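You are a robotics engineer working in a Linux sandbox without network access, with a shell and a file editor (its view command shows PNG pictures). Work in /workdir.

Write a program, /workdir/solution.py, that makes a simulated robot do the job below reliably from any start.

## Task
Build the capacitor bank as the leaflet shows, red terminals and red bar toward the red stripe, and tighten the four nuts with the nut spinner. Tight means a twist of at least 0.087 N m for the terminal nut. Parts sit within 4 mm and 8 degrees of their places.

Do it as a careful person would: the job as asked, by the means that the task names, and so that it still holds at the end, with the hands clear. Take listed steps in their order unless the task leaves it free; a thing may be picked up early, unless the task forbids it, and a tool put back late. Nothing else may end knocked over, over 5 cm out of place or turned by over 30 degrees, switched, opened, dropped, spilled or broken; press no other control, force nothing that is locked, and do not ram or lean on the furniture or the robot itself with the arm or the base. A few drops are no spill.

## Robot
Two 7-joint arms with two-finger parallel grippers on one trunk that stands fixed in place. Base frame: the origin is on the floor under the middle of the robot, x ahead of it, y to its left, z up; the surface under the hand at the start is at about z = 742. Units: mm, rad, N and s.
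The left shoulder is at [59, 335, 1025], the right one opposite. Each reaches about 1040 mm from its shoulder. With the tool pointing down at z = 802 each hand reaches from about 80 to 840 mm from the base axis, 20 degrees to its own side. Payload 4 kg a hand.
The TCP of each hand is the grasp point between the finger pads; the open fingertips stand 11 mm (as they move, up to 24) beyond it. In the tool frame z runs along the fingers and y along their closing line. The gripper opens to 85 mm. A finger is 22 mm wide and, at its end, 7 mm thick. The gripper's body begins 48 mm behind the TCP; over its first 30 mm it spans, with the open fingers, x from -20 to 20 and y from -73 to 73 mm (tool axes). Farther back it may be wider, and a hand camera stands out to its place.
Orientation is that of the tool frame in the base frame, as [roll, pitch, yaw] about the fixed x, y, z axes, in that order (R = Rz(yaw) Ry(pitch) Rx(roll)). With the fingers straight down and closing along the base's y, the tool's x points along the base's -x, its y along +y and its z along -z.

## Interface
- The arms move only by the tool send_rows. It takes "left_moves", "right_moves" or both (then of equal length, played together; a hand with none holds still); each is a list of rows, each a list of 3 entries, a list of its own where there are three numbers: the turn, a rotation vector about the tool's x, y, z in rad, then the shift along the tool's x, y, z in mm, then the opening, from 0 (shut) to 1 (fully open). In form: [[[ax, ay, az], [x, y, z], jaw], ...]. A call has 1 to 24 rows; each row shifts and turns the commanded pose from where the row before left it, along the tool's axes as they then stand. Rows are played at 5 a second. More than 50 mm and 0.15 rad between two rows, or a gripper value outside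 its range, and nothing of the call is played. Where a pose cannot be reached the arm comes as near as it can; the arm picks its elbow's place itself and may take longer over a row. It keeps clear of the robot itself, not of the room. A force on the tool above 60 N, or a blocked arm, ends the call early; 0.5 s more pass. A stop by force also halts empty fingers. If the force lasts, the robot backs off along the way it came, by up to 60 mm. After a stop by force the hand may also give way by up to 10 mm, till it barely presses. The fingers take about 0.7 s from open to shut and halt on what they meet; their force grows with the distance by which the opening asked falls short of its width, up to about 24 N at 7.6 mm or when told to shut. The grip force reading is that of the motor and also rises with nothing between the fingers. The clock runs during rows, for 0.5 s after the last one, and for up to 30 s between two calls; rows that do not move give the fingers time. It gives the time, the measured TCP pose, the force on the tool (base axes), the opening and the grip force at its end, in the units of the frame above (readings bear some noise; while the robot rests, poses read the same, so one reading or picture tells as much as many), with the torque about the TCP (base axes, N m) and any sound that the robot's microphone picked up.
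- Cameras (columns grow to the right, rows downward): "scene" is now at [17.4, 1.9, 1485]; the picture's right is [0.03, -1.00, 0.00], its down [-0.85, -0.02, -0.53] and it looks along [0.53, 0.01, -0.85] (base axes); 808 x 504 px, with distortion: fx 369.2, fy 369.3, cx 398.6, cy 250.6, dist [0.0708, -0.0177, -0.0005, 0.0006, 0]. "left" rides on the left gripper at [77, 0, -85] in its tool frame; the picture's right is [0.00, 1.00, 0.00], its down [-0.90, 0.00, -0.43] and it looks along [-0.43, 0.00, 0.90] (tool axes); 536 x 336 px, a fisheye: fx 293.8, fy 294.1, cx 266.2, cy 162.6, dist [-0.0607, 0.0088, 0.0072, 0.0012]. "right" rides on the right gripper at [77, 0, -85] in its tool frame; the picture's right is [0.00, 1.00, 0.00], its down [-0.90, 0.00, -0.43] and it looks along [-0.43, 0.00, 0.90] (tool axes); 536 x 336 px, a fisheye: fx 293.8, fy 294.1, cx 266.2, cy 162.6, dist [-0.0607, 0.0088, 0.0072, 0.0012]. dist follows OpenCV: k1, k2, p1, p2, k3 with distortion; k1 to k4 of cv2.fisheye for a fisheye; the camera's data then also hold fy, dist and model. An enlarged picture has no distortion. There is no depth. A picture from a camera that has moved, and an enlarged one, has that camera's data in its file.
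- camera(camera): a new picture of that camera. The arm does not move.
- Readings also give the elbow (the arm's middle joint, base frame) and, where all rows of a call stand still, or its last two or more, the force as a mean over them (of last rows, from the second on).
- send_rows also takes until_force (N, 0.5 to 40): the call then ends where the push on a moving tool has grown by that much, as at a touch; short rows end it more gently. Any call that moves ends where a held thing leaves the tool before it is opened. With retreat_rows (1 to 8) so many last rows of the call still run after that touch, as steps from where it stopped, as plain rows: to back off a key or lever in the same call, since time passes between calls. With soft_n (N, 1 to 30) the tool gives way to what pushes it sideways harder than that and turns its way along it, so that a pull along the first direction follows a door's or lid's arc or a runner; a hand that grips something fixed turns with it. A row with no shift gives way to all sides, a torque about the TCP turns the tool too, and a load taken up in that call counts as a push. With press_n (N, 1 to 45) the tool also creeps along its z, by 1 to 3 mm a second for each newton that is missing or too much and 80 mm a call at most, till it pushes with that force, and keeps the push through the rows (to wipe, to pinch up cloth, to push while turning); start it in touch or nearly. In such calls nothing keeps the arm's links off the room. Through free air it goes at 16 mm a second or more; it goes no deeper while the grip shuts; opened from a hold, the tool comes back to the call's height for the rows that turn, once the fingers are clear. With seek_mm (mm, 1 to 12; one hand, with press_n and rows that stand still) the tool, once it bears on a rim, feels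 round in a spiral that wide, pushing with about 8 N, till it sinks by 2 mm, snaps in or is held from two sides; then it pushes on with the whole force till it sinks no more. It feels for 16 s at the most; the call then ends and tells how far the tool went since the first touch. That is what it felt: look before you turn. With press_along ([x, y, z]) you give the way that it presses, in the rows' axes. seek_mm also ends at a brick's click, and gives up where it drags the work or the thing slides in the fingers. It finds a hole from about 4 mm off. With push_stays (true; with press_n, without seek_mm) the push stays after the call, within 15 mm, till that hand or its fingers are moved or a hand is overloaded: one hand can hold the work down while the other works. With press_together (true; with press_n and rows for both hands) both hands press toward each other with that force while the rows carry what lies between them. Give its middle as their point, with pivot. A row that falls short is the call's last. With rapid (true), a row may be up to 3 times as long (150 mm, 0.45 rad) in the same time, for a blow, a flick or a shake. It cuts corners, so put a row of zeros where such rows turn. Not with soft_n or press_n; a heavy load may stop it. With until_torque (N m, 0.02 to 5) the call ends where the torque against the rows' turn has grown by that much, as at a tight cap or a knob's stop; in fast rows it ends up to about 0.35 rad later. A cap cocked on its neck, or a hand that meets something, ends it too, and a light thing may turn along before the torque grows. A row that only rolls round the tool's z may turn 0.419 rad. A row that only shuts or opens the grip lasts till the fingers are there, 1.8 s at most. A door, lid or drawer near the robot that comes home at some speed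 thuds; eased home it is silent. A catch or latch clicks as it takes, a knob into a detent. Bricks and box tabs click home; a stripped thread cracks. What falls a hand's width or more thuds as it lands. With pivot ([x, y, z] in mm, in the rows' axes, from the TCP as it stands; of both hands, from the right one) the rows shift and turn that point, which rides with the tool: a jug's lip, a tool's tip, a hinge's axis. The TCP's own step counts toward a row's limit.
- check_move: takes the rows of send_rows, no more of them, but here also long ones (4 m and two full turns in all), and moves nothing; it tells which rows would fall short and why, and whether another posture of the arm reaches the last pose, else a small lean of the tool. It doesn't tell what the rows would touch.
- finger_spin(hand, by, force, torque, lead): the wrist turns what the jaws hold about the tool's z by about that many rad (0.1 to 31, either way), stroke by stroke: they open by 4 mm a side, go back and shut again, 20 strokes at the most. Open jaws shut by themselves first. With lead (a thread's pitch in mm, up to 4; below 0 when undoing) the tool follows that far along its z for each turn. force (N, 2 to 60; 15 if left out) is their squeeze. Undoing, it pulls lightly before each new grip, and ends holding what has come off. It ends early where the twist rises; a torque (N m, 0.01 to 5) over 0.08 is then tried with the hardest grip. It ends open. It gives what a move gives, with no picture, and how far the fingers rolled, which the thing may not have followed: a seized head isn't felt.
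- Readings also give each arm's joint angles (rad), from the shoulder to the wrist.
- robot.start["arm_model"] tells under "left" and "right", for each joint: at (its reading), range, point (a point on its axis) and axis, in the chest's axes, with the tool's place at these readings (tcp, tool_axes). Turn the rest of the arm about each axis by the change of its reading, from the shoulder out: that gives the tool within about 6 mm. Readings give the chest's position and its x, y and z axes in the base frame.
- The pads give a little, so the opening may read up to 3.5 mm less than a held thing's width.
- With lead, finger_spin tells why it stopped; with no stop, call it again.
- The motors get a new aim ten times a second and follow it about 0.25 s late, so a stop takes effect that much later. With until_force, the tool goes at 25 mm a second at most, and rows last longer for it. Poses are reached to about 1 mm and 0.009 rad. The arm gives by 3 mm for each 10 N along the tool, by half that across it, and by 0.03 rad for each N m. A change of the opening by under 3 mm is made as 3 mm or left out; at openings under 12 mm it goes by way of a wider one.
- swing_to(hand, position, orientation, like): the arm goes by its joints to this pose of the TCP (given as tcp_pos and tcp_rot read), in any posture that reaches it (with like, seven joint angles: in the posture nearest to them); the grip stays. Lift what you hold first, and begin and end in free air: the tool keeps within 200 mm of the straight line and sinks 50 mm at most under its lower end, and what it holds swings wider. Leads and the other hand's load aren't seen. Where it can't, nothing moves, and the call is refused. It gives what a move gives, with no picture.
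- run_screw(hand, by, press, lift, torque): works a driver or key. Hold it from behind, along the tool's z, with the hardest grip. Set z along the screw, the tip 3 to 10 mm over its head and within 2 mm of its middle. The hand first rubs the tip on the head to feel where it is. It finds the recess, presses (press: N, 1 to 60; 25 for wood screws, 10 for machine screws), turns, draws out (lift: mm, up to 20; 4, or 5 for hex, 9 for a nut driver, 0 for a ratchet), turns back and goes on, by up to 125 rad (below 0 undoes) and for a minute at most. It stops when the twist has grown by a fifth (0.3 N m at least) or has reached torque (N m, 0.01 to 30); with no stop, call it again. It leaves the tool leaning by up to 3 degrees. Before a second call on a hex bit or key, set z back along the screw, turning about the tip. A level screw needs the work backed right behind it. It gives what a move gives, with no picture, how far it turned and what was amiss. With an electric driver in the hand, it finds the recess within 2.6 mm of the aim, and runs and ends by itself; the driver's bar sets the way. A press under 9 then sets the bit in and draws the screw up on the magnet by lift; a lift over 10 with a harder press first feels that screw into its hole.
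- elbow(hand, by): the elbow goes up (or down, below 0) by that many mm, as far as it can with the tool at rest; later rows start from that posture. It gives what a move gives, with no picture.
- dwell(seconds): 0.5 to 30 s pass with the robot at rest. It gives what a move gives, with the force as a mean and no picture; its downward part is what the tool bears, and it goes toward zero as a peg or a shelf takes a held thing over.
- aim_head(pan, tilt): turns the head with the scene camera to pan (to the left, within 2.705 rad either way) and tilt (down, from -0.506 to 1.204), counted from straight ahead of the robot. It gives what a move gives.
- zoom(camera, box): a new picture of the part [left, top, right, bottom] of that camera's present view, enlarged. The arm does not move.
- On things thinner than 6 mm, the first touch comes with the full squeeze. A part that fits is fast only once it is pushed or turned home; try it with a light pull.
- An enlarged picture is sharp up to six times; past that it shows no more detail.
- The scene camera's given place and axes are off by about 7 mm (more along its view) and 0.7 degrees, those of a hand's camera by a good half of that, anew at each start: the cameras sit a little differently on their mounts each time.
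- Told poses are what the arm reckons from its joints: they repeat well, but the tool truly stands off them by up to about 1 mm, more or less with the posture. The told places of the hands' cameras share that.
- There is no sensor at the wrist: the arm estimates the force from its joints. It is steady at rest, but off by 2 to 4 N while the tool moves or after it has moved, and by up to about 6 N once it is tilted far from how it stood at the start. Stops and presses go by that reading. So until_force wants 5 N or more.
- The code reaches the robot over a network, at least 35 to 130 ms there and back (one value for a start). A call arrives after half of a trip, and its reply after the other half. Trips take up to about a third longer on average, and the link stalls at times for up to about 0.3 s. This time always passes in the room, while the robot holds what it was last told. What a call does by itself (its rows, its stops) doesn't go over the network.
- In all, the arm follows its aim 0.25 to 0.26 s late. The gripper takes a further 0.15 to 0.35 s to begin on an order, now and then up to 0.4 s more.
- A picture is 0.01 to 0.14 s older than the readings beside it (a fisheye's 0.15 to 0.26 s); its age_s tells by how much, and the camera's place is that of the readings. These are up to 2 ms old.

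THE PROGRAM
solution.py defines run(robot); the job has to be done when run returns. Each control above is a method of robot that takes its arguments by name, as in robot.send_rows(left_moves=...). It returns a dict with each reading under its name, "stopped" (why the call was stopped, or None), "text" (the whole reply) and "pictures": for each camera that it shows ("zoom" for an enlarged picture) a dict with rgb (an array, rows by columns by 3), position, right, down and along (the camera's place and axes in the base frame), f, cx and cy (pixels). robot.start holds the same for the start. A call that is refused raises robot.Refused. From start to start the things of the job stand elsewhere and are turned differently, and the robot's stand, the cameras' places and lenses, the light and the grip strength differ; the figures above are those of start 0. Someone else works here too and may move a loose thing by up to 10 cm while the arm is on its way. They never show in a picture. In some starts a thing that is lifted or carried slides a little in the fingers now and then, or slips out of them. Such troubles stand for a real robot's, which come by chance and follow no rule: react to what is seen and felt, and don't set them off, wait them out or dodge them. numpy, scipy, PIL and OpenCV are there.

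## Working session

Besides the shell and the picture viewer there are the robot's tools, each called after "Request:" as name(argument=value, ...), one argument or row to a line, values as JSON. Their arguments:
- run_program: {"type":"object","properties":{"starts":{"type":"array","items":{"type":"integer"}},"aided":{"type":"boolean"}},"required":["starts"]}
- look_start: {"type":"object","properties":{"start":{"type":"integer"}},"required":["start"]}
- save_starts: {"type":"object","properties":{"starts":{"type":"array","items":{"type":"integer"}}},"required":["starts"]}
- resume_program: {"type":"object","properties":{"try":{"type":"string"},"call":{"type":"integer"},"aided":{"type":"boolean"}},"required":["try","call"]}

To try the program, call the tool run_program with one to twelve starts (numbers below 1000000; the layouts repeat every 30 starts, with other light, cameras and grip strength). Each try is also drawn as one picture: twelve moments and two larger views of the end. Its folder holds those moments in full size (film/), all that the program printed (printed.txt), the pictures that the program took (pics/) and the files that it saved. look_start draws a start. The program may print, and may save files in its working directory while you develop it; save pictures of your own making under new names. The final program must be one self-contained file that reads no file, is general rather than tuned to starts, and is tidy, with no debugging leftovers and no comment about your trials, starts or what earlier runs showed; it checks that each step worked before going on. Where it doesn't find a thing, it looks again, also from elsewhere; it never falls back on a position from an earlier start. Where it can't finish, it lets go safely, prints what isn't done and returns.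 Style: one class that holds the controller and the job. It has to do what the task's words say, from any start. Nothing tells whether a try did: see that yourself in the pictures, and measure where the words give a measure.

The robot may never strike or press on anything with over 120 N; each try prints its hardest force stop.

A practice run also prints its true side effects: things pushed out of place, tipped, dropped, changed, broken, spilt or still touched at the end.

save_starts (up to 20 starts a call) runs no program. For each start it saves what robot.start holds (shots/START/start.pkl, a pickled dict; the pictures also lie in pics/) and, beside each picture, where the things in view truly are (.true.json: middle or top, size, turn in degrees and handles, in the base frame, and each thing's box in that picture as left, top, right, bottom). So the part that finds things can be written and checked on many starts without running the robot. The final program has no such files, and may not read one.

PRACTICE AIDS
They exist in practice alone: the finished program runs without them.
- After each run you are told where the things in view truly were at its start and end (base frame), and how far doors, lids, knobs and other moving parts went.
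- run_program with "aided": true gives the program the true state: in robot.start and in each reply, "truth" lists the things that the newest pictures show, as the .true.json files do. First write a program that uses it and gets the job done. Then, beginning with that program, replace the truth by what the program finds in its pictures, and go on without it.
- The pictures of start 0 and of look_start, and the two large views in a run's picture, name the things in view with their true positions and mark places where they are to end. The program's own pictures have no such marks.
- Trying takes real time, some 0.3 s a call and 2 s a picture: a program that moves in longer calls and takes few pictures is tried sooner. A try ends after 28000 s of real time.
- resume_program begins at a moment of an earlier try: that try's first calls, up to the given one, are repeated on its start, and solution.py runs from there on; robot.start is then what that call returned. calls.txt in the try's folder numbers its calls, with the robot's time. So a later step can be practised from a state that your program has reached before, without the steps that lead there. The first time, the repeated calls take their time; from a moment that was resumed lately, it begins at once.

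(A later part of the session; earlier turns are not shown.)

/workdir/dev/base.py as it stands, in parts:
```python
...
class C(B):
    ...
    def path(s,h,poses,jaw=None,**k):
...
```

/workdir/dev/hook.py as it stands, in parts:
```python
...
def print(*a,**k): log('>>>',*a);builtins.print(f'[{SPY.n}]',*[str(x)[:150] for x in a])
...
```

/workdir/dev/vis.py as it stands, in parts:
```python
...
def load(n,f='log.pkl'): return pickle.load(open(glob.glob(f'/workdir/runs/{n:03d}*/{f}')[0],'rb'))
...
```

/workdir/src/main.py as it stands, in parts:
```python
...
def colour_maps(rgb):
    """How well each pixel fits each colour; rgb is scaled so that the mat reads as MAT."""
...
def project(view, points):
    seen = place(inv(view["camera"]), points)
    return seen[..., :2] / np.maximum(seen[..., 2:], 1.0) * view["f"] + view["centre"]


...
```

```bash
cd /workdir; cat pr.sh; ./pr.sh 026_start183 365 620 230 | grep -v "^        truth"
```

```text
#!/bin/bash
# pr.sh run from to [width]: the log between two call numbers
awk -v a=${2:-0} -v b=${3:-99999} '{if(match($0,/\[[0-9]+/)&&RSTART<5) n=substr($0,RSTART+1,RLENGTH-1)+0; if(n>=a&&n<=b) print}' /workdir/runs/$1*/log.txt | sed -E "s/ \| -?0.0 -?0.0 / | /g" | cut -c1-${4:-200}
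   [365] candidates holder at [468. -16.]: 1.02(467,-16,741|-76) 0.86(457,17,741|-76) 0.82(477,-50,741|-76) holder(468,-15,752|-75,0)
   [365] fit holder q=1.00 (468.0 -15.5 742.0 | -74.9) d=(-0.2 -0.1 0.0 | -0.3) T:holder(468,-15,752|-75,0)
[365 t579 r1064] sight left holder [468.14 -15.7  742.  ] -> True
   [367] fit nut q=1.00 (473.9 -35.7 758.0 | -74.9) d=(0.0 0.4 0.0 | -0.0) T:nut(474,-36,760|-75,0)
[367 t580 r1068] plan nut 3 -> [0.59, <left (-0.0 1.7 25.1 | 180.0 0.0 90.0) -> (518.3 193.5 867.2 | 180.0 0.0 68.8)>]
   [372] fit nut q=1.00 (473.9 -36.0 758.0 | -75.0) d=(0.3 -0.1 0.0 | -0.1) T:nut(474,-36,760|-75,0)
[375 t592 r1087] approach left (475.5 -35.6 783.1 | 180.0 0.0 15.0) -> -0.39 F [1.8, 1.4, 0.8] w 18.1
[377 t595 r1090] grip left 0 -> 10.10 F [1.7, 1.4, -0.3] w 10.1
   [380] fit nut q=1.00 (473.5 -36.5 779.6 | -1.6 -0.1 -75.2) d=(0.4 -0.5 -0.7 | -1.6 -0.1 0.1) T:nut(474,-36,782|-75,1)
[380 t597 r1095] check_hold left -> (-2.2 0.4 25.8 | 178.4 0.1 89.9)
[380 t597 r1095] pick nut 3 <left (-0.0 1.7 25.1 | 180.0 0.0 90.0) -> (518.3 193.5 867.2 | 180.0 0.0 68.8)> -> None
   [381] send_rows {} => ['heard: thud', 'stopped in row 7 (left hand): the held thing left the tool'] start_nut/aim/sees/travel
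[382 t601 r1101] grip left 20 -> 19.90 F [-0.8, 0.7, -1.6] w 19.9
>>> Trouble: the nut 3 has slipped out of the left hand
[385 t608 r1110] clear_hands -> None
   [389] candidates plate at [542. 170.]: 0.81(543,170,741|160) 0.61(521,128,741|160) plate(543,170,756|159,0)
   [389] fit plate q=0.88 (542.5 169.8 741.1 | 159.0) d=(0.0 -0.1 0.0 | 0.1) T:plate(543,170,756|159,0)
   [389] fit plate q=0.92 (542.5 169.8 741.1 | 159.0) d=(0.6 1.2 -0.0 | -1.0) T:plate(543,170,756|159,0)
   [389] fit plate q=0.35 (524.0 125.2 741.1 | 159.9) d=(-3.6 2.5 0.0 | -0.1) T:plate(543,170,756|159,0)
[389 t613 r1120] sight left plate [542.48 169.75 741.12] -> True
   [393] candidates nut at [492.  -2.]: 1.02(525,-22,741|0) nut(575,169,842|9,0) nut(510,170,843|-171,0) nut(525,-23,744|138,180) nut(484,-76,759|-60,17)
   [393] candidates fallen nut at [492.  -2.]: 1.00(523,-23,741|0) nut(575,169,842|9,0) nut(510,170,843|-171,0) nut(525,-23,744|138,180) nut(484,-76,759|-60,17)
   [397] candidates nut at [526. -22.]: 1.02(525,-22,741|0) nut(575,169,842|9,0) nut(510,170,843|-171,0) nut(525,-23,744|138,180) nut(484,-76,759|-60,17)
   [397] candidates fallen nut at [526. -22.]: 0.93(523,-20,741|0) nut(575,169,842|9,0) nut(510,170,843|-171,0) nut(525,-23,744|138,180) nut(484,-76,759|-60,17)
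   [397] fit nut q=1.00 (525.1 -22.4 741.1 | 15.8) d=(-0.2 0.3 0.0 | 15.8) T:nut(525,-23,744|138,180)
[397 t627 r1140] examine left nut 3 [525.69 -22.35 741.12] -> True
[397 t627 r1140] sight left nut 3 [491.69  -2.35 741.12] -> True
[397 t627 r1140] plan nut 3 -> [0.60, <left (1.5 0.9 25.1 | 180.0 0.0 30.0) -> (518.3 193.5 867.2 | 180.0 0.0 69.0)>]
   [402] fit nut q=1.00 (525.3 -23.1 741.1 | 18.1) d=(-0.0 -0.7 0.0 | 2.3) T:nut(525,-23,744|138,180)
[404 t638 r1152] approach left (526.4 -21.8 766.2 | 180.0 0.0 48.1) -> 0.20 F [1.6, 2.4, 1.5] w 16.8
[408 t642 r1157] grip left 0 -> 10.10 F [0.4, 1.4, -1.9] w 10.1
   [411] fit nut q=0.91 (525.9 -22.7 762.5 | -0.6 1.5 18.2) d=(0.5 0.1 -0.9 | -1.0 1.7 -0.0) T:nut(526,-22,766|138,179)
[411 t644 r1162] check_hold left -> (-1.2 0.2 25.9 | 179.0 -1.7 30.0)
[411 t644 r1162] pick nut 3 <left (1.5 0.9 25.1 | 180.0 0.0 30.0) -> (518.3 193.5 867.2 | 180.0 0.0 69.0)> -> None
   [415] fit stud q=0.80 (517.7 190.8 842.1 | 159.0) d=(-0.5 1.0 0.0 | -0.0) 
[415 t653 r1177] sees left (518.3 193.5 867.2 | 180.0 0.0 149.0) [stud] -> True
   [420] fit nut q=0.96 (518.1 191.2 868.1 | -1.3 1.8 118.8) d=(-0.0 -0.5 0.6 | -0.1 0.2 -0.2) T:nut(517,192,872|-121,180)
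[420 t657 r1185] check_hold left -> (-1.5 0.6 25.4 | 178.9 -1.9 30.2)
[423 t660 r1192] approach left (516.2 191.0 863.5 | 180.0 0.0 148.7) 5 -> 1.80 F [1.5, 2.2, 0.3] w 10.1
[426 t672 r1223] grip left 15 -> 15.10 F [-0.2, 1.5, -1.2] w 15.1
[430 t677 r1231] approach left (516.2 191.0 864.9 | 180.0 0.0 148.7) 6 -> 0.10 F [2.3, 3.0, -0.9] w 15.1
[431 t679 r1233] grip left 0 -> 10.10 F [2.5, 3.5, -0.8] w 10.1
[433 t686 r1252] grip left 15 -> 15.10 F [-0.1, 3.6, -2.2] w 15.1
   [436] fit nut q=1.00 (517.6 190.9 840.1 | -171.5) d=(0.2 -0.1 0.0 | 29.5) T:nut(518,191,842|-112,180)
[436 t688 r1255] confirm left nut 3 (517.7 190.8 840.1 | 159.0) -> True
=== MARK start_nut ('nut 3',) True call 437 t 689.0 r 1257
   [441] candidates holder at [468. -16.]: 1.02(467,-14,741|-76) 0.86(477,-50,741|-76) 0.84(457,19,741|-76) holder(468,-15,752|-75,0)
   [441] fit holder q=1.00 (468.0 -15.6 742.0 | -74.7) d=(0.0 -0.1 0.0 | 0.2) T:holder(468,-15,752|-75,0)
[441 t695 r1265] sight left holder [468.03 -15.53 742.  ] -> True
   [443] fit nut q=1.00 (484.0 -75.1 758.0 | -59.5) d=(-1.3 -0.2 0.0 | 15.3) T:nut(484,-76,759|-60,17)
[443 t697 r1268] plan nut 4 -> [0.59, <left (-0.0 -1.7 25.1 | 180.0 0.0 90.0) -> (567.1 147.6 867.2 | 180.0 0.0 69.0)>]
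   [448] fit nut q=0.73 (484.5 -75.1 758.0 | -56.9) d=(0.3 0.4 0.0 | 2.5) T:nut(484,-76,759|-60,17)
>>> Trouble: the nut 4 is not where it was
[451 t713 r1285] clear_hands -> None
   [455] candidates plate at [542. 170.]: 0.81(541,170,741|160) 0.61(521,126,741|160) plate(543,170,756|159,0)
   [455] fit plate q=0.87 (542.5 169.7 741.1 | 158.9) d=(-0.0 0.1 0.0 | -0.0) T:plate(543,170,756|159,0)
   [455] fit plate q=0.93 (542.5 169.7 741.1 | 159.0) d=(-1.3 0.7 -0.0 | -1.0) T:plate(543,170,756|159,0)
[455 t718 r1293] sight left plate [542.5  169.83 741.12] -> True
   [459] candidates nut at [484. -75.]: nut(576,169,842|8,0) nut(509,171,843|-175,0) nut(518,191,842|-112,180) nut(484,-76,759|-60,17)
   [459] candidates fallen nut at [484. -75.]: nut(576,169,842|8,0) nut(509,171,843|-175,0) nut(518,191,842|-112,180) nut(484,-76,759|-60,17)
[459 t725 r1301] sight left nut 4 [484.04 -75.11 758.  ] -> False
   [463] candidates holder at [468. -16.]: 1.02(468,-14,741|-76) 0.86(458,19,741|-76) 0.86(478,-48,741|-76) holder(468,-15,752|-75,0)
   [463] fit holder q=0.71 (468.1 -15.1 742.0 | -74.9) d=(-0.4 0.3 0.0 | -0.2) T:holder(468,-15,752|-75,0)
   [463] fit holder q=0.76 (467.9 -15.2 741.1 | -74.9) d=(0.4 -1.2 0.0 | 1.1) T:holder(468,-15,752|-75,0)
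   [463] fit holder q=0.40 (458.6 19.3 741.1 | -74.9) d=(0.0 -0.4 0.0 | 1.1) T:holder(468,-15,752|-75,0)
   [463] fit holder q=0.50 (476.9 -48.5 741.1 | -74.9) d=(-0.6 -2.0 0.0 | 1.1) T:holder(468,-15,752|-75,0)
[463 t729 r1309] sight left holder [467.98 -15.57 742.  ] -> True
   [465] fit nut q=0.67 (484.0 -75.0 757.1 | -63.1) d=(-1.1 -0.0 0.0 | 11.8) T:nut(484,-76,759|-60,17)
   [467] fit nut q=0.37 (453.9 45.9 757.1 | -71.3) d=(0.3 2.4 0.0 | 3.6) T:nut(484,-76,759|-60,17)
   [469] fit nut q=0.43 (465.0 5.6 757.1 | -72.5) d=(0.1 2.6 0.0 | 2.4) T:nut(484,-76,759|-60,17)
   [471] fit nut q=0.30 (473.5 -35.7 757.1 | -68.4) d=(0.2 0.1 0.0 | 6.5) T:nut(484,-76,759|-60,17)
   [475] candidates nut at [468. -15.]: nut(576,169,842|8,0) nut(509,171,843|-175,0) nut(518,191,842|-112,180) nut(484,-76,759|-60,17)
   [475] candidates fallen nut at [468. -15.]: nut(576,169,842|8,0) nut(509,171,843|-175,0) nut(518,191,842|-112,180) nut(484,-76,759|-60,17)
[475 t740 r1326] sight left nut 4 [467.9  -15.25 741.12] -> False
   [479] candidates nut at [543. 170.]: 0.92(566,105,741|0) nut(576,169,842|8,0) nut(509,171,843|-175,0) nut(518,191,842|-112,180) nut(484,-76,759|-60,17)
   [479] candidates fallen nut at [543. 170.]: 0.94(566,106,741|0) nut(576,169,842|8,0) nut(509,171,843|-175,0) nut(518,191,842|-112,180) nut(484,-76,759|-60,17)
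   [483] candidates nut at [567. 106.]: nut(576,169,842|8,0) nut(509,171,843|-175,0) nut(518,191,842|-112,180) nut(484,-76,759|-60,17)
   [483] candidates fallen nut at [567. 106.]: nut(576,169,842|8,0) nut(509,171,843|-175,0) nut(518,191,842|-112,180) nut(484,-76,759|-60,17)
[483 t752 r1342] examine left nut 4 [566.5  105.71 741.12] -> False
   [487] candidates nut at [567. 107.]: nut(576,169,842|8,0) nut(509,171,843|-175,0) nut(518,191,842|-112,180) nut(484,-76,759|-60,17)
   [487] candidates fallen nut at [567. 107.]: nut(576,169,842|8,0) nut(509,171,843|-175,0) nut(518,191,842|-112,180) nut(484,-76,759|-60,17)
[487 t755 r1346] examine left nut 4 [566.5  106.71 741.12] -> False
[487 t755 r1346] sight left nut 4 [542.5  169.71 741.12] -> False
   [491] candidates nut at [ 420. -120.]: nut(576,169,842|8,0) nut(509,171,843|-175,0) nut(518,191,842|-112,180) nut(484,-76,759|-60,17)
   [491] candidates fallen nut at [ 420. -120.]: nut(576,169,842|8,0) nut(509,171,843|-175,0) nut(518,191,842|-112,180) nut(484,-76,759|-60,17)
[491 t760 r1354] sight left nut 4 [ 420. -120.  742.] -> False
   [495] candidates nut at [ 560. -120.]: nut(576,169,842|8,0) nut(509,171,843|-175,0) nut(518,191,842|-112,180) nut(484,-76,759|-60,17)
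   [495] candidates fallen nut at [ 560. -120.]: nut(576,169,842|8,0) nut(509,171,843|-175,0) nut(518,191,842|-112,180) nut(484,-76,759|-60,17)
[495 t764 r1361] sight left nut 4 [ 560. -120.  742.] -> False
   [499] candidates nut at [420.  20.]: nut(576,169,842|8,0) nut(509,171,843|-175,0) nut(518,191,842|-112,180) nut(484,-76,759|-60,17)
   [499] candidates fallen nut at [420.  20.]: nut(576,169,842|8,0) nut(509,171,843|-175,0) nut(518,191,842|-112,180) nut(484,-76,759|-60,17)
[499 t768 r1368] sight left nut 4 [420.  20. 742.] -> False
   [503] candidates nut at [560.  20.]: nut(576,169,842|8,0) nut(509,171,843|-175,0) nut(518,191,842|-112,180) nut(484,-76,759|-60,17)
   [503] candidates fallen nut at [560.  20.]: nut(576,169,842|8,0) nut(509,171,843|-175,0) nut(518,191,842|-112,180) nut(484,-76,759|-60,17)
[503 t772 r1375] sight left nut 4 [560.  20. 742.] -> False
   [509] candidates nut at [ 420. -260.]: nut(576,169,842|8,0) nut(509,171,843|-175,0) nut(518,191,842|-112,180) nut(484,-76,759|-60,17)
   [509] candidates fallen nut at [ 420. -260.]: 0.91(380,-276,740|0) nut(576,169,842|8,0) nut(509,171,843|-175,0) nut(518,191,842|-112,180) nut(484,-76,759|-60,17)
   [513] candidates nut at [ 380. -276.]: nut(576,169,842|8,0) nut(509,171,843|-175,0) nut(518,191,842|-112,180) nut(484,-76,759|-60,17)
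   [513] candidates fallen nut at [ 380. -276.]: nut(576,169,842|8,0) nut(509,171,843|-175,0) nut(518,191,842|-112,180) nut(484,-76,759|-60,17)
[513 t796 r1408] examine right nut 4 [ 380.   -276.    740.64] -> False
[513 t796 r1408] sight right nut 4 [ 420. -260.  742.] -> False
   [517] candidates nut at [ 560. -260.]: nut(576,169,842|8,0) nut(509,171,843|-175,0) nut(518,191,842|-112,180) nut(484,-76,759|-60,17)
   [517] candidates fallen nut at [ 560. -260.]: 0.89(465,-271,740|0) nut(576,169,842|8,0) nut(509,171,843|-175,0) nut(518,191,842|-112,180) nut(484,-76,759|-60,17)
   [521] candidates nut at [ 465. -271.]: nut(576,169,842|8,0) nut(509,171,843|-175,0) nut(518,191,842|-112,180) nut(484,-76,759|-60,17)
   [521] candidates fallen nut at [ 465. -271.]: 0.91(459,-269,740|0) 0.89(467,-269,740|0) nut(576,169,842|8,0) nut(509,171,843|-175,0) nut(518,191,842|-112,180) nut(484,-76,759|-60,17)
[521 t805 r1423] examine right nut 4 [ 465.   -271.    740.64] -> True
[521 t805 r1423] sight right nut 4 [ 560. -260.  742.] -> True
[525 t815 r1438] survey nut 4 holder -> None plate(542,169|158) holder(467,-15|-74) nut 4(459,-269|0) leaflet(694,20|-94) spinner(368,-274|4) 
[530 t836 r1468] approach right (459.6 -269.4 766.6 | 180.0 0.0 0.0) -> -0.43 F [-0.3, 0.7, 1.3] w 19.5
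[535 t841 r1474] grip right 0 -> 7.10 F [-0.6, 0.3, 1.2] w 7.1
[536 t842 r1476] check_hold right -> (0.0 -0.0 25.9 | 180.0 0.0 90.0)
[536 t842 r1476] pick nut 4 <right (0.0 0.0 26.0 | 180.0 0.0 0.0) -> (377.0 107.0 775.4 | 180.0 -50.0 45.0)> -> None
[540 t852 r1495] survey nut 4 holder -> None plate(542,169|158) holder(467,-15|-74) leaflet(694,20|-94) 
[543 t863 r1514] check_hold right -> (0.0 -0.0 25.9 | 180.0 0.0 90.0)
[545 t866 r1519] approach right (390.0 -131.7 769.3 | 130.0 0.0 -0.0) 6 2 -> -0.21 F [-1.3, 1.3, 0.6] w 6.7
[546 t868 r1521] grip right 18.80 -> 18.90 F [-0.4, 0.4, 3.9] w 18.9
[547 t869 r1522] put_down right (390.0 -151.5 758.7 | 0.0 -50.0 -90.0) -> None
[547 t869 r1522] relocate nut 4 12 ways -> None
   [554] candidates nut at [ 390. -151.]: nut(576,169,842|8,0) nut(509,171,843|-175,0) nut(518,191,842|-112,180) nut(484,-76,759|-60,17)
   [554] candidates fallen nut at [ 390. -151.]: 0.88(398,-142,741|0) nut(576,169,842|8,0) nut(509,171,843|-175,0) nut(518,191,842|-112,180) nut(484,-76,759|-60,17)
   [558] candidates nut at [ 398. -143.]: nut(576,169,842|8,0) nut(509,171,843|-175,0) nut(518,191,842|-112,180) nut(484,-76,759|-60,17)
   [558] candidates fallen nut at [ 398. -143.]: 0.93(398,-144,741|0) nut(576,169,842|8,0) nut(509,171,843|-175,0) nut(518,191,842|-112,180) nut(484,-76,759|-60,17)
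[558 t894 r1551] examine left nut 4 [ 398.43 -142.96  741.12] -> True
[558 t894 r1551] sight left nut 4 [ 390.43 -150.96  740.64] -> True
[562 t904 r1565] survey nut 4 holder -> None plate(542,169|158) holder(467,-15|-74) nut 4(398,-144|0) leaflet(694,20|-94) spinner(302,-142|0) 
[568 t936 r1619] approach left (398.0 -144.4 767.1 | 180.0 0.0 0.0) -> 0.39 F [-0.1, 1.8, 0.2] w 21.2
[571 t939 r1624] grip left 0 -> 6.70 F [0.2, 3.3, -0.8] w 6.7
[572 t940 r1626] check_hold left -> (0.0 -0.0 25.9 | 180.0 0.0 90.0)
[572 t940 r1626] pick nut 4 <left (0.0 0.0 26.0 | 180.0 0.0 0.0) -> (341.6 -60.0 775.4 | 180.0 -50.0 0.0)> -> None
[576 t949 r1642] survey nut 4 holder -> None plate(542,169|158) holder(467,-15|-74) leaflet(694,20|-94) 
[579 t960 r1657] check_hold left -> (0.0 -0.0 25.9 | 180.0 0.0 90.0)
[581 t964 r1662] approach left (390.0 -131.7 769.3 | 130.0 0.0 -0.0) 6 2 -> -0.19 F [0.2, 2.8, -2.2] w 6.7
[582 t965 r1664] grip left 18.80 -> 18.90 F [-1.1, 1.5, -0.4] w 18.9
[583 t966 r1665] put_down left (390.0 -151.5 758.7 | 0.0 -50.0 -90.0) -> None
[583 t966 r1665] relocate nut 4 12 ways -> None
   [587] candidates nut at [ 391. -151.]: nut(576,169,842|8,0) nut(509,171,843|-175,0) nut(518,191,842|-112,180) nut(484,-76,759|-60,17)
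   [587] candidates fallen nut at [ 391. -151.]: nut(576,169,842|8,0) nut(509,171,843|-175,0) nut(518,191,842|-112,180) nut(484,-76,759|-60,17)
[587 t972 r1671] sight left nut 4 [ 391.05 -151.31  741.12] -> False
   [591] candidates holder at [468. -15.]: 1.02(466,-14,741|-76) 0.86(476,-48,741|-76) 0.83(456,19,741|-76) holder(468,-15,752|-75,0)
   [591] fit holder q=0.58 (468.2 -15.3 741.1 | -74.9) d=(0.2 0.3 0.0 | 0.0) T:holder(468,-15,752|-75,0)
   [591] fit holder q=0.71 (467.5 -15.5 741.1 | -75.6) d=(1.4 0.3 0.0 | 0.4) T:holder(468,-15,752|-75,0)
   [591] fit holder q=0.33 (476.8 -47.2 741.1 | -74.8) d=(-1.0 0.2 0.0 | 1.2) T:holder(468,-15,752|-75,0)
   [591] fit holder q=0.32 (456.2 21.7 741.1 | -74.8) d=(-2.1 -0.2 0.0 | 1.2) T:holder(468,-15,752|-75,0)
[591 t976 r1679] sight left holder [467.9  -15.25 741.12] -> True
   [593] fit nut q=1.00 (484.2 -75.1 757.1 | -59.3) d=(-1.2 1.4 0.0 | 16.3) T:nut(484,-76,759|-60,17)
[593 t979 r1684] plan nut 4 -> [0.58, <left (1.5 -0.9 25.1 | 180.0 0.0 150.0) -> (567.1 147.4 867.2 | 180.0 0.0 69.0)>]
   [598] fit nut q=0.70 (484.1 -74.5 757.1 | -62.4) d=(-0.5 0.1 0.0 | -3.0) T:nut(484,-76,759|-60,17)
>>> Trouble: the nut 4 is not where it was
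[601 t997 r1707] clear_hands -> None
   [605] candidates plate at [543. 170.]: 0.81(543,170,741|160) 0.60(531,124,741|160) plate(543,170,756|159,0)
   [605] fit plate q=0.91 (542.4 169.7 741.1 | 159.0) d=(0.1 0.0 0.0 | 0.0) T:plate(543,170,756|159,0)
   [605] fit plate q=0.92 (542.4 169.7 741.1 | 159.0) d=(0.7 1.3 0.0 | -1.0) T:plate(543,170,756|159,0)
   [605] fit plate q=0.33 (527.6 125.0 741.1 | 159.6) d=(3.7 1.1 -0.0 | -0.4) T:plate(543,170,756|159,0)
[605 t1002 r1718] sight left plate [542.5  169.71 741.12] -> True
   [609] candidates nut at [484. -75.]: nut(576,169,842|8,0) nut(509,171,843|-175,0) nut(518,191,842|-112,180) nut(484,-76,759|-60,17)
   [609] candidates fallen nut at [484. -75.]: nut(576,169,842|8,0) nut(509,171,843|-175,0) nut(518,191,842|-112,180) nut(484,-76,759|-60,17)
[609 t1009 r1726] sight left nut 4 [484.22 -75.05 757.12] -> False
   [613] candidates holder at [468. -16.]: 1.02(468,-16,741|-76) 0.86(458,17,741|-76) 0.83(478,-50,741|-76) holder(468,-15,752|-75,0)
   [613] fit holder q=0.84 (467.7 -15.6 741.1 | -75.4) d=(0.1 0.1 0.0 | 0.3) T:holder(468,-15,752|-75,0)
   [613] fit holder q=0.76 (468.0 -15.4 741.1 | -74.9) d=(-1.2 -0.2 0.0 | 1.1) T:holder(468,-15,752|-75,0)
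   [613] fit holder q=0.51 (459.1 16.6 741.1 | -75.7) d=(0.9 0.3 0.0 | 0.3) T:holder(468,-15,752|-75,0)
   [613] fit holder q=0.50 (477.0 -48.7 741.1 | -74.9) d=(-2.2 -1.0 0.0 | 1.1) T:holder(468,-15,752|-75,0)
[613 t1012 r1732] sight left holder [467.53 -15.54 741.12] -> True
   [615] fit nut q=0.67 (484.1 -75.2 757.1 | -62.7) d=(-1.2 0.9 0.0 | 12.7) T:nut(484,-76,759|-60,17)
   [617] fit nut q=0.43 (453.7 44.1 757.1 | -71.5) d=(1.7 1.6 0.0 | 3.9) T:nut(484,-76,759|-60,17)
   [619] fit nut q=0.43 (465.1 5.2 757.1 | -87.1) d=(0.2 2.8 0.0 | -11.8) T:nut(484,-76,759|-60,17)
```

```bash
cd /workdir && grep -n "484,-7\|485,-7" runs/026_start183/log.txt | grep -o "^[0-9]*:.\{12\}\|nut(48[45],-7[^)]*)" | paste - - | head -8; grep -n "slipped\|heard" runs/026_start183/log.txt | head; ./pr.sh 026_start183 60 84 200 | tail -12; ls runs/026_start183 | grep -i "04[4-6]\|059"; python3 -c "
import cv2,numpy as np
a=[cv2.resize(cv2.imread('runs/026_start183/'+f),(500,500)) for f in ('f0443_nut.jpg','f0448_nut.jpg','f0465_nut.jpg')]
cv2.imwrite('/tmp/r.png',np.hstack(a))"
```

```text
3:        trut	nut(485,-76,760|-75,0)
15:        trut	nut(485,-76,760|-75,0)
17:        trut	nut(485,-76,760|-75,0)
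200:   [393] can	nut(484,-76,759|-60,17)
201:   [393] can	nut(484,-76,759|-60,17)
202:   [397] can	nut(484,-76,759|-60,17)
203:   [397] can	nut(484,-76,759|-60,17)
229:   [443] fit	nut(484,-76,759|-60,17)
28:>>> Trouble: the capacitor 1 has slipped out of the left hand
191:   [381] send_rows {} => ['heard: thud', 'stopped in row 7 (left hand): the held thing left the tool'] start_nut/aim/sees/travel
193:>>> Trouble: the nut 3 has slipped out of the left hand
=== MARK prepare () True call 65 t 145.0 r 225
   [69] candidates capacitor at [364. 198.]: 0.79(367,199,741|-12) capacitor(338,-100,790|-147,0) capacitor(366,200,790|-5,0)
   [69] fit capacitor q=0.97 (366.5 200.0 742.0 | -3.7) d=(2.5 2.0 0.0 | -3.7) T:capacitor(366,200,790|-5,0)
[69 t150 r234] sight left capacitor 1 [364. 198. 742.] -> True
[69 t150 r234] plan capacitor 1 -> [0.44, <left (0.0 0.0 74.8 | 180.0 0.0 -25.0) -> (571.4 158.7 821.0 | 180.0 0.0 133.9)>]
   [74] fit capacitor q=0.95 (366.3 199.3 742.0 | -4.8) d=(-0.1 -0.7 0.0 | -1.1) T:capacitor(366,200,790|-5,0)
[77 t164 r257] approach left (366.3 199.3 816.8 | 180.0 0.0 -29.8) -> -0.25 F [1.9, 3.2, 0.0] w 70.3
[79 t168 r262] grip left 0 -> 49.60 F [1.9, 1.1, 0.0] w 49.6
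   [80] send_rows {} => ['stopped in row 4 (left hand): the held thing left the tool'] install/fetch/pick/move
[81 t171 r267] grip left 59.60 -> 59.20 F [2.2, 0.5, -3.8] w 59.2
>>> Trouble: the capacitor 1 has slipped out of the left hand
[84 t180 r279] clear_hands -> None
c0459.jpg
c0459.pkl
f0441_holder.jpg
f0443_nut.jpg
f0448_nut.jpg
f0448_nut.pkl
f0455_plate.jpg
f0463_holder.jpg
f0463_holder.pkl
f0465_nut.jpg
f0465_nut.pkl
f0467_nut.jpg
f0467_nut.pkl
f0469_nut.jpg
f0469_nut.pkl
f0591_holder.jpg
f0591_holder.pkl
f0593_nut.jpg
f0598_nut.jpg
f0598_nut.pkl
```

View /tmp/r.png

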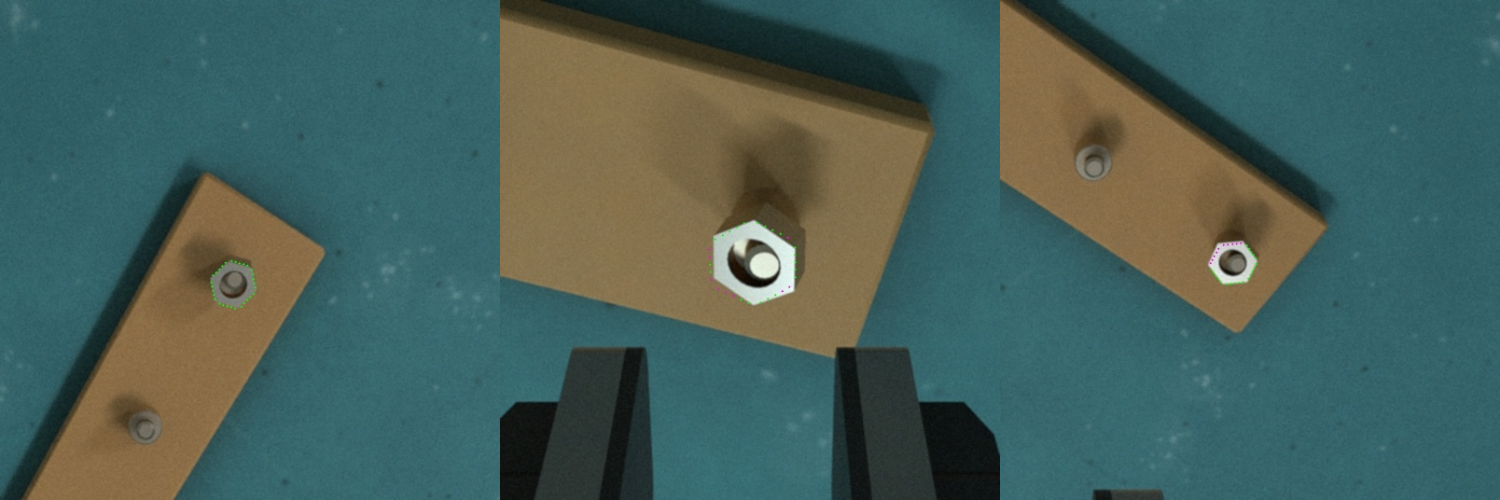

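```bash
cd /workdir && ./pr.sh 026_start187 512 560 200 | grep -v "^        truth" | cut -c1-170; ./pr.sh 026_start193 440 612 200 | grep -v "^        truth" | grep "PROV\|Trouble\|thud\|examine\|plan\|grip\|candidates.*: [01]" | cut -c1-230
```

```text
   [512] fit nut q=1.00 (633.8 -72.8 758.0 | -64.0) d=(0.6 0.4 0.0 | 0.2) T:nut(634,-73,760|-64,0)
[514 t944 r1648] approach right (635.4 -72.0 783.1 | 180.0 0.0 26.0) -> 0.32 F [-0.6, -1.3, -1.0] w 18.0
[517 t947 r1653] grip right 0 -> 10.00 F [-0.9, 0.5, -1.6] w 10.0
   [520] fit nut q=1.00 (634.5 -72.1 780.1 | -0.1 -0.0 -64.1) d=(-0.4 0.7 0.0 | -0.2 0.1 0.3) T:nut(634,-72,781|-64,1)
[520 t949 r1658] check_hold right -> (-1.0 -0.4 25.1 | 179.8 -0.1 89.7)
[520 t949 r1658] pick nut 4 <right (-0.0 1.7 25.1 | 180.0 0.0 90.0) -> (337.7 148.3 868.6 | 180.0 0.0 85.2)> -> None
   [521] send_rows {} => ['heard: thud', 'stopped in row 6 (right hand): the held thing left the tool'] start_nut/aim/sees/travel
[522 t953 r1664] grip right 20.00 -> 20.00 F [0.2, 0.7, -1.0] w 20.0
>>> Trouble: the nut 4 has slipped out of the right hand
[525 t964 r1679] clear_hands -> None
   [529] candidates plate at [368. 132.]: 0.81(370,129,742|-4) 0.62(328,133,742|-4) 0.60(324,61,742|168) plate(369,132,756|-5,0)
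   [529] fit plate q=0.92 (367.7 132.6 742.5 | -4.8) d=(-0.0 0.3 0.0 | -0.1) T:plate(369,132,756|-5,0)
   [529] fit plate q=0.89 (367.7 132.6 742.5 | -4.8) d=(-3.2 3.1 0.0 | -0.8) T:plate(369,132,756|-5,0)
   [529] fit plate q=0.30 (329.9 135.8 742.5 | -4.5) d=(1.0 2.6 0.0 | -0.5) T:plate(369,132,756|-5,0)
   [529] fit plate q=0.17 (325.8 61.0 742.5 | 168.9) d=(-1.2 0.0 0.0 | 0.9) T:plate(369,132,756|-5,0)
[529 t969 r1690] sight left plate [367.72 132.28 742.54] -> True
   [533] candidates nut at [623. -62.]: 
   [533] candidates fallen nut at [623. -62.]: 
[533 t977 r1701] sight left nut 4 [623.38 -61.92 741.38] -> False
   [537] candidates holder at [606. -16.]: 1.02(604,-16,742|-64) 0.86(588,15,742|-64) 0.83(620,-48,742|-64) holder(606,-16,752|-64,0)
   [537] fit holder q=0.96 (605.0 -15.7 742.0 | -64.0) d=(-0.1 -0.6 0.0 | -0.0) T:holder(606,-16,752|-64,0)
[537 t980 r1707] sight left holder [605.64 -15.52 742.  ] -> True
   [539] fit nut q=0.40 (633.2 -69.5 758.0 | -47.5) d=(-2.2 1.7 0.0 | 16.4) 
   [541] fit nut q=0.37 (580.0 41.4 758.0 | -65.2) d=(0.7 2.5 0.0 | -1.2) 
   [543] fit nut q=0.53 (598.4 3.8 758.0 | -80.4) d=(0.6 2.6 0.0 | -16.4) 
   [545] fit nut q=0.57 (615.0 -32.2 758.0 | -71.1) d=(-1.8 1.7 0.0 | -7.1) 
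   [549] candidates nut at [605. -16.]: nut(684,73,747|148,90)
   [549] candidates fallen nut at [605. -16.]: 0.89(681,73,742|0) nut(684,73,747|148,90)
   [553] candidates nut at [681.  73.]: nut(684,73,747|148,90)
   [553] candidates fallen nut at [681.  73.]: 0.92(681,72,742|0) nut(684,73,747|148,90)
[553 t998 r1731] examine left nut 4 [681.03  73.31 742.54] -> True
[553 t998 r1731] sight left nut 4 [605.03 -15.69 742.  ] -> True
[557 t1008 r1743] survey nut 4 holder -> None plate(367,132|-4) holder(605,-15|-63) stud(337,146|-4) nut 4(681,72|0) leaflet(692,-74|-88) spinner(494,-280|-4) 
>>> Trouble: neither hand can get at the nut 4
[557 t1008 r1749] clear_hands -> None
[442 t716 r1241] plan nut 3 -> [0.60, <left (-0.0 -1.7 25.1 | 180.0 0.0 90.0) -> (419.4 21.0 867.4 | 180.0 0.0 -2.7)>]
[453 t732 r1263] grip left 0 -> 10.10 F [0.4, -0.1, 1.8] w 10.1
[457] PROVOKE ('nut 3', 'sees/travel', 0.7) (513.3 14.1 952.8 | -179.9 -0.2 5.5)
[460 t744 r1281] grip left 20 -> 19.90 F [0.8, 1.4, 1.5] w 19.9
>>> Trouble: the nut 3 has slipped out of the left hand
   [467] candidates plate at [434.  52.]: 0.80(437,48,741|-92) 0.69(429,-1,741|-100) plate(434,52,756|-93,0)
   [471] candidates nut at [418. -49.]: 1.02(496,23,741|0) nut(664,197,747|118,107) nut(424,83,842|-3,0) nut(444,19,842|-3,0) nut(496,24,744|-134,0)
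   [471] candidates fallen nut at [418. -49.]: 0.94(499,23,741|0) nut(664,197,747|118,107) nut(424,83,842|-3,0) nut(444,19,842|-3,0) nut(496,24,744|-134,0)
   [475] candidates nut at [496.  24.]: 1.02(495,23,741|0) nut(664,197,747|118,107) nut(424,83,842|-3,0) nut(444,19,842|-3,0) nut(496,24,744|-134,0)
   [475] candidates fallen nut at [496.  24.]: 0.93(493,25,741|0) nut(664,197,747|118,107) nut(424,83,842|-3,0) nut(444,19,842|-3,0) nut(496,24,744|-134,0)
[475 t770 r1313] examine left nut 3 [496.31  23.9  741.27] -> True
[475 t770 r1314] plan nut 3 -> [-inf, None]
[491 t832 r1439] grip left 0 -> 10.10 F [0.4, 0.6, 1.1] w 10.1
   [496] send_rows {} => ['heard: thud'] start_nut/fetch/relocate/put_down/travel/release/grip
[496 t839 r1454] grip left 20 -> 19.90 F [1.0, -0.9, 2.1] w 19.9
>>> Trouble: the nut 3 has slipped out of the left hand
   [503] candidates plate at [435.  52.]: 0.79(437,50,741|-92) 0.68(429,6,741|-100) plate(434,52,756|-93,0)
   [507] candidates nut at [ 390. -122.]: 1.02(428,-245,741|0) nut(664,197,747|118,107) nut(424,83,842|-3,0) nut(444,19,842|-3,0) nut(429,-245,744|157,0)
   [507] candidates fallen nut at [ 390. -122.]: 1.02(428,-246,741|0) 0.89(430,-238,741|0) nut(664,197,747|118,107) nut(424,83,842|-3,0) nut(444,19,842|-3,0) nut(429,-245,744|157,0)
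   [511] candidates nut at [ 429. -246.]: 1.02(428,-245,741|0) nut(664,197,747|118,107) nut(424,83,842|-3,0) nut(444,19,842|-3,0) nut(429,-245,744|157,0)
   [511] candidates fallen nut at [ 429. -246.]: 0.93(426,-243,741|0) nut(664,197,747|118,107) nut(424,83,842|-3,0) nut(444,19,842|-3,0) nut(429,-245,744|157,0)
[511 t872 r1499] examine left nut 3 [ 428.76 -245.54  741.27] -> True
[511 t872 r1500] plan nut 3 -> [-0.21, <right (0.0 1.7 25.1 | 180.0 0.0 -90.0) -> (419.6 21.2 867.4 | 180.0 0.0 -2.7)>]
[526 t898 r1530] grip right 0 -> 10.10 F [2.6, -0.2, -0.9] w 10.1
[544 t932 r1603] grip right 15 -> 14.70 F [0.7, -1.6, -1.2] w 14.7
[551 t942 r1615] grip right 0 -> 10.10 F [2.1, -0.5, 0.5] w 10.1
[553 t950 r1644] grip right 15 -> 14.70 F [0.1, 0.3, -1.1] w 14.7
   [563] candidates holder at [551. 106.]: 1.02(552,106,741|-80) 0.83(542,140,741|-76) 0.83(558,70,741|104) holder(551,106,752|-79,0)
   [599] candidates fallen nut at [560. 160.]: 0.91(662,199,741|0) nut(664,197,747|118,107) nut(424,83,842|-3,0) nut(443,19,842|-2,0) nut(422,21,842|-3,0)
   [603] candidates fallen nut at [662. 199.]: 0.97(661,198,741|0) nut(664,197,747|118,107) nut(424,83,842|-3,0) nut(443,19,842|-2,0) nut(422,21,842|-3,0)
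[603 t1013 r1725] examine left nut 4 [662.   199.   741.27] -> True
>>> Trouble: neither hand can get at the nut 4
   [611] candidates plate at [435.  52.]: 0.80(437,48,741|-92) 0.66(429,0,741|-100) 0.61(405,88,741|0) plate(434,52,756|-93,0)
```

```bash
cd /workdir && for r in 192 193 194 210 215 183 187; do echo == $r; grep -A14 "PROVOKE.*nut\|left the tool.*start_nut" runs/026_start$r/log.txt | grep "PROVOKE\|left the tool\|candidates nut" | sed -E 's/nut\([0-9-]+,[0-9-]+,(84[0-9]|760)[^)]*\)//g' | cut -c1-200; done
```

```text
== 192
[277] PROVOKE ('nut 1', 'pick/move', 0.5) (543.1 4.2 793.8 | -179.9 0.5 61.5)
   [291] candidates nut at [544.   5.]:    
[364] PROVOKE ('nut 2', 'sees/travel', 0.5) (544.9 -35.4 952.4 | 179.9 0.0 61.8)
   [378] candidates nut at [ 426. -181.]: 0.93(366,-103,741|0)    
   [382] candidates nut at [ 366. -103.]:    
   [386] candidates nut at [ 365. -101.]:    
[454] PROVOKE ('nut 3', 'pick/move', 1) (545.5 -80.1 803.6 | -179.8 -0.3 61.9)
   [468] candidates nut at [545. -80.]: 0.95(560,-90,749|0)   nut(559,-90,752|-155,180) 
   [472] candidates nut at [560. -91.]: 1.02(559,-89,749|0)   nut(559,-90,752|-155,180) 
[535] PROVOKE ('nut 4', 'sees/travel', 0.8) (488.2 -118.5 951.6 | 180.0 0.4 58.1)
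   [549] candidates nut at [ 427. -120.]: 1.02(474,-145,741|0)    nut(475,-145,744|-58,180)
   [553] candidates nut at [ 475. -145.]: 1.02(474,-145,741|0)    nut(475,-145,744|-58,180)
== 193
[285] PROVOKE ('nut 1', 'sees/travel', 0.3) (537.8 168.4 893.3 | -179.7 0.2 10.6)
   [299] candidates nut at [423.  12.]: nut(664,197,747|118,107)   
[370] PROVOKE ('nut 2', 'pick/move', 1) (556.9 85.5 805.4 | 180.0 -0.2 10.6)
   [384] candidates nut at [557.  86.]: nut(664,197,747|118,107)   
[457] PROVOKE ('nut 3', 'sees/travel', 0.7) (513.3 14.1 952.8 | -179.9 -0.2 5.5)
   [471] candidates nut at [418. -49.]: 1.02(496,23,741|0) nut(664,197,747|118,107)   nut(496,24,744|-134,0)
   [475] candidates nut at [496.  24.]: 1.02(495,23,741|0) nut(664,197,747|118,107)   nut(496,24,744|-134,0)
== 194
[288] PROVOKE ('nut 1', 'sees/travel', 0.6) (481.2 39.9 952.0 | -179.9 0.1 -25.2)
   [302] candidates nut at [281.  96.]: nut(334,102,749|-67,0)   
[372] PROVOKE ('nut 2', 'sees/travel', 0.2) (569.9 -69.1 893.1 | -180.0 0.0 -21.5)
   [386] candidates nut at [257.  34.]: nut(334,102,749|-68,0)   
[456] PROVOKE ('nut 3', 'pick/move', 0.5) (551.4 -107.2 793.5 | 179.9 0.0 -21.6)
   [470] candidates nut at [ 554. -108.]: nut(334,102,749|-68,0)   
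== 210
   [411] send_rows {} => ['stopped in row 1 (left hand): the held thing left the tool'] start_nut/settle/move
== 215
   [334] send_rows {} => ['heard: thud', 'stopped in row 1 (left hand): the held thing left the tool'] start_nut/settle/move
== 183
   [381] send_rows {} => ['heard: thud', 'stopped in row 7 (left hand): the held thing left the tool'] start_nut/aim/sees/travel
   [393] candidates nut at [492.  -2.]: 1.02(525,-22,741|0)   nut(525,-23,744|138,180) nut(484,-76,759|-60,17)
   [397] candidates nut at [526. -22.]: 1.02(525,-22,741|0)   nut(525,-23,744|138,180) nut(484,-76,759|-60,17)
== 187
   [521] send_rows {} => ['heard: thud', 'stopped in row 6 (right hand): the held thing left the tool'] start_nut/aim/sees/travel
   [533] candidates nut at [623. -62.]: 
```

```bash
cd /workdir && cat > dev/v1.py <<'EOF'
import sys,pickle,glob;sys.path[:0]=['/workdir/src']
from main import *
def fat(v):
    v=dict(v);v['rgb']=v['rgb'].astype(np.float32);v['maps']=colour_maps(v['rgb']);v['smooth']=cv2.GaussianBlur(v['rgb'],(0,0),.8);return v
def show(v): return np.clip(v['rgb'][...,::-1]*100,0,255).astype(np.uint8)
def crop(v,P,r=22,S=330):
    u=project(v,np.array(P,float));k=v['f']/norm(v['camera'][:3,3]-P);s=S/2/(r*k)
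    return cv2.warpAffine(show(v),np.array([[s,0,S/2-s*u[0]],[0,s,S/2-s*u[1]]]),(S,S),flags=cv2.INTER_CUBIC)
if __name__=='__main__':
    rows=[]
    for run,P in(('026_start187',(684,73,747)),('026_start193',(664,197,747)),('026_start194',(334,102,749)),('026_start210',(471,29,837))):
        c=[]
        for f in sorted(glob.glob(f'/workdir/runs/{run}/c*.pkl')):
            d=pickle.load(open(f,'rb'));v=d[0];u=project(v,np.array(P,float))
            if 'nut' in d[2] and (u>30).all() and (u<np.array(v['rgb'].shape[1::-1])-30).all() and any(norm(np.array(t.get('centre',(0,0,0)))-P)<3 for t in d[-1]): c.append((f,v))
        print(run,[f[-8:-4] for f,_ in c])
        ims=[crop(fat(v),P) for _,v in c[:5]]
        rows.append(np.hstack(ims+[np.zeros((330,330,3),np.uint8)]*(5-len(ims))))
    cv2.imwrite('/tmp/r.png',np.vstack(rows))
EOF
python3 dev/v1.py
```

```text
026_start187 ['0549', '0553', '0565', '0581', '0589', '0593', '0597', '0601', '0613', '0629', '0637', '0641', '0645', '0649', '0661', '0677', '0685', '0689', '0693', '0697', '0705']
026_start193 ['0599', '0603', '0615', '0639', '0643', '0647', '0651', '0663', '0687', '0691', '0703', '0727', '0731', '0743', '0767', '0771', '0783', '0787', '0799', '0823', '0827', '0831', '0835', '0847', '0871', '0875']
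026_start194 ['0302', '0386', '0538', '0542', '0550', '0566', '0574', '0578', '0602', '0614', '0620', '0661', '0665', '0673', '0681', '0689', '0697', '0713', '0725', '0737', '0781', '0797', '0813', '0829', '0845', '0861', '0877']
026_start210 ['0533', '0537', '0549', '0553', '0557']
```

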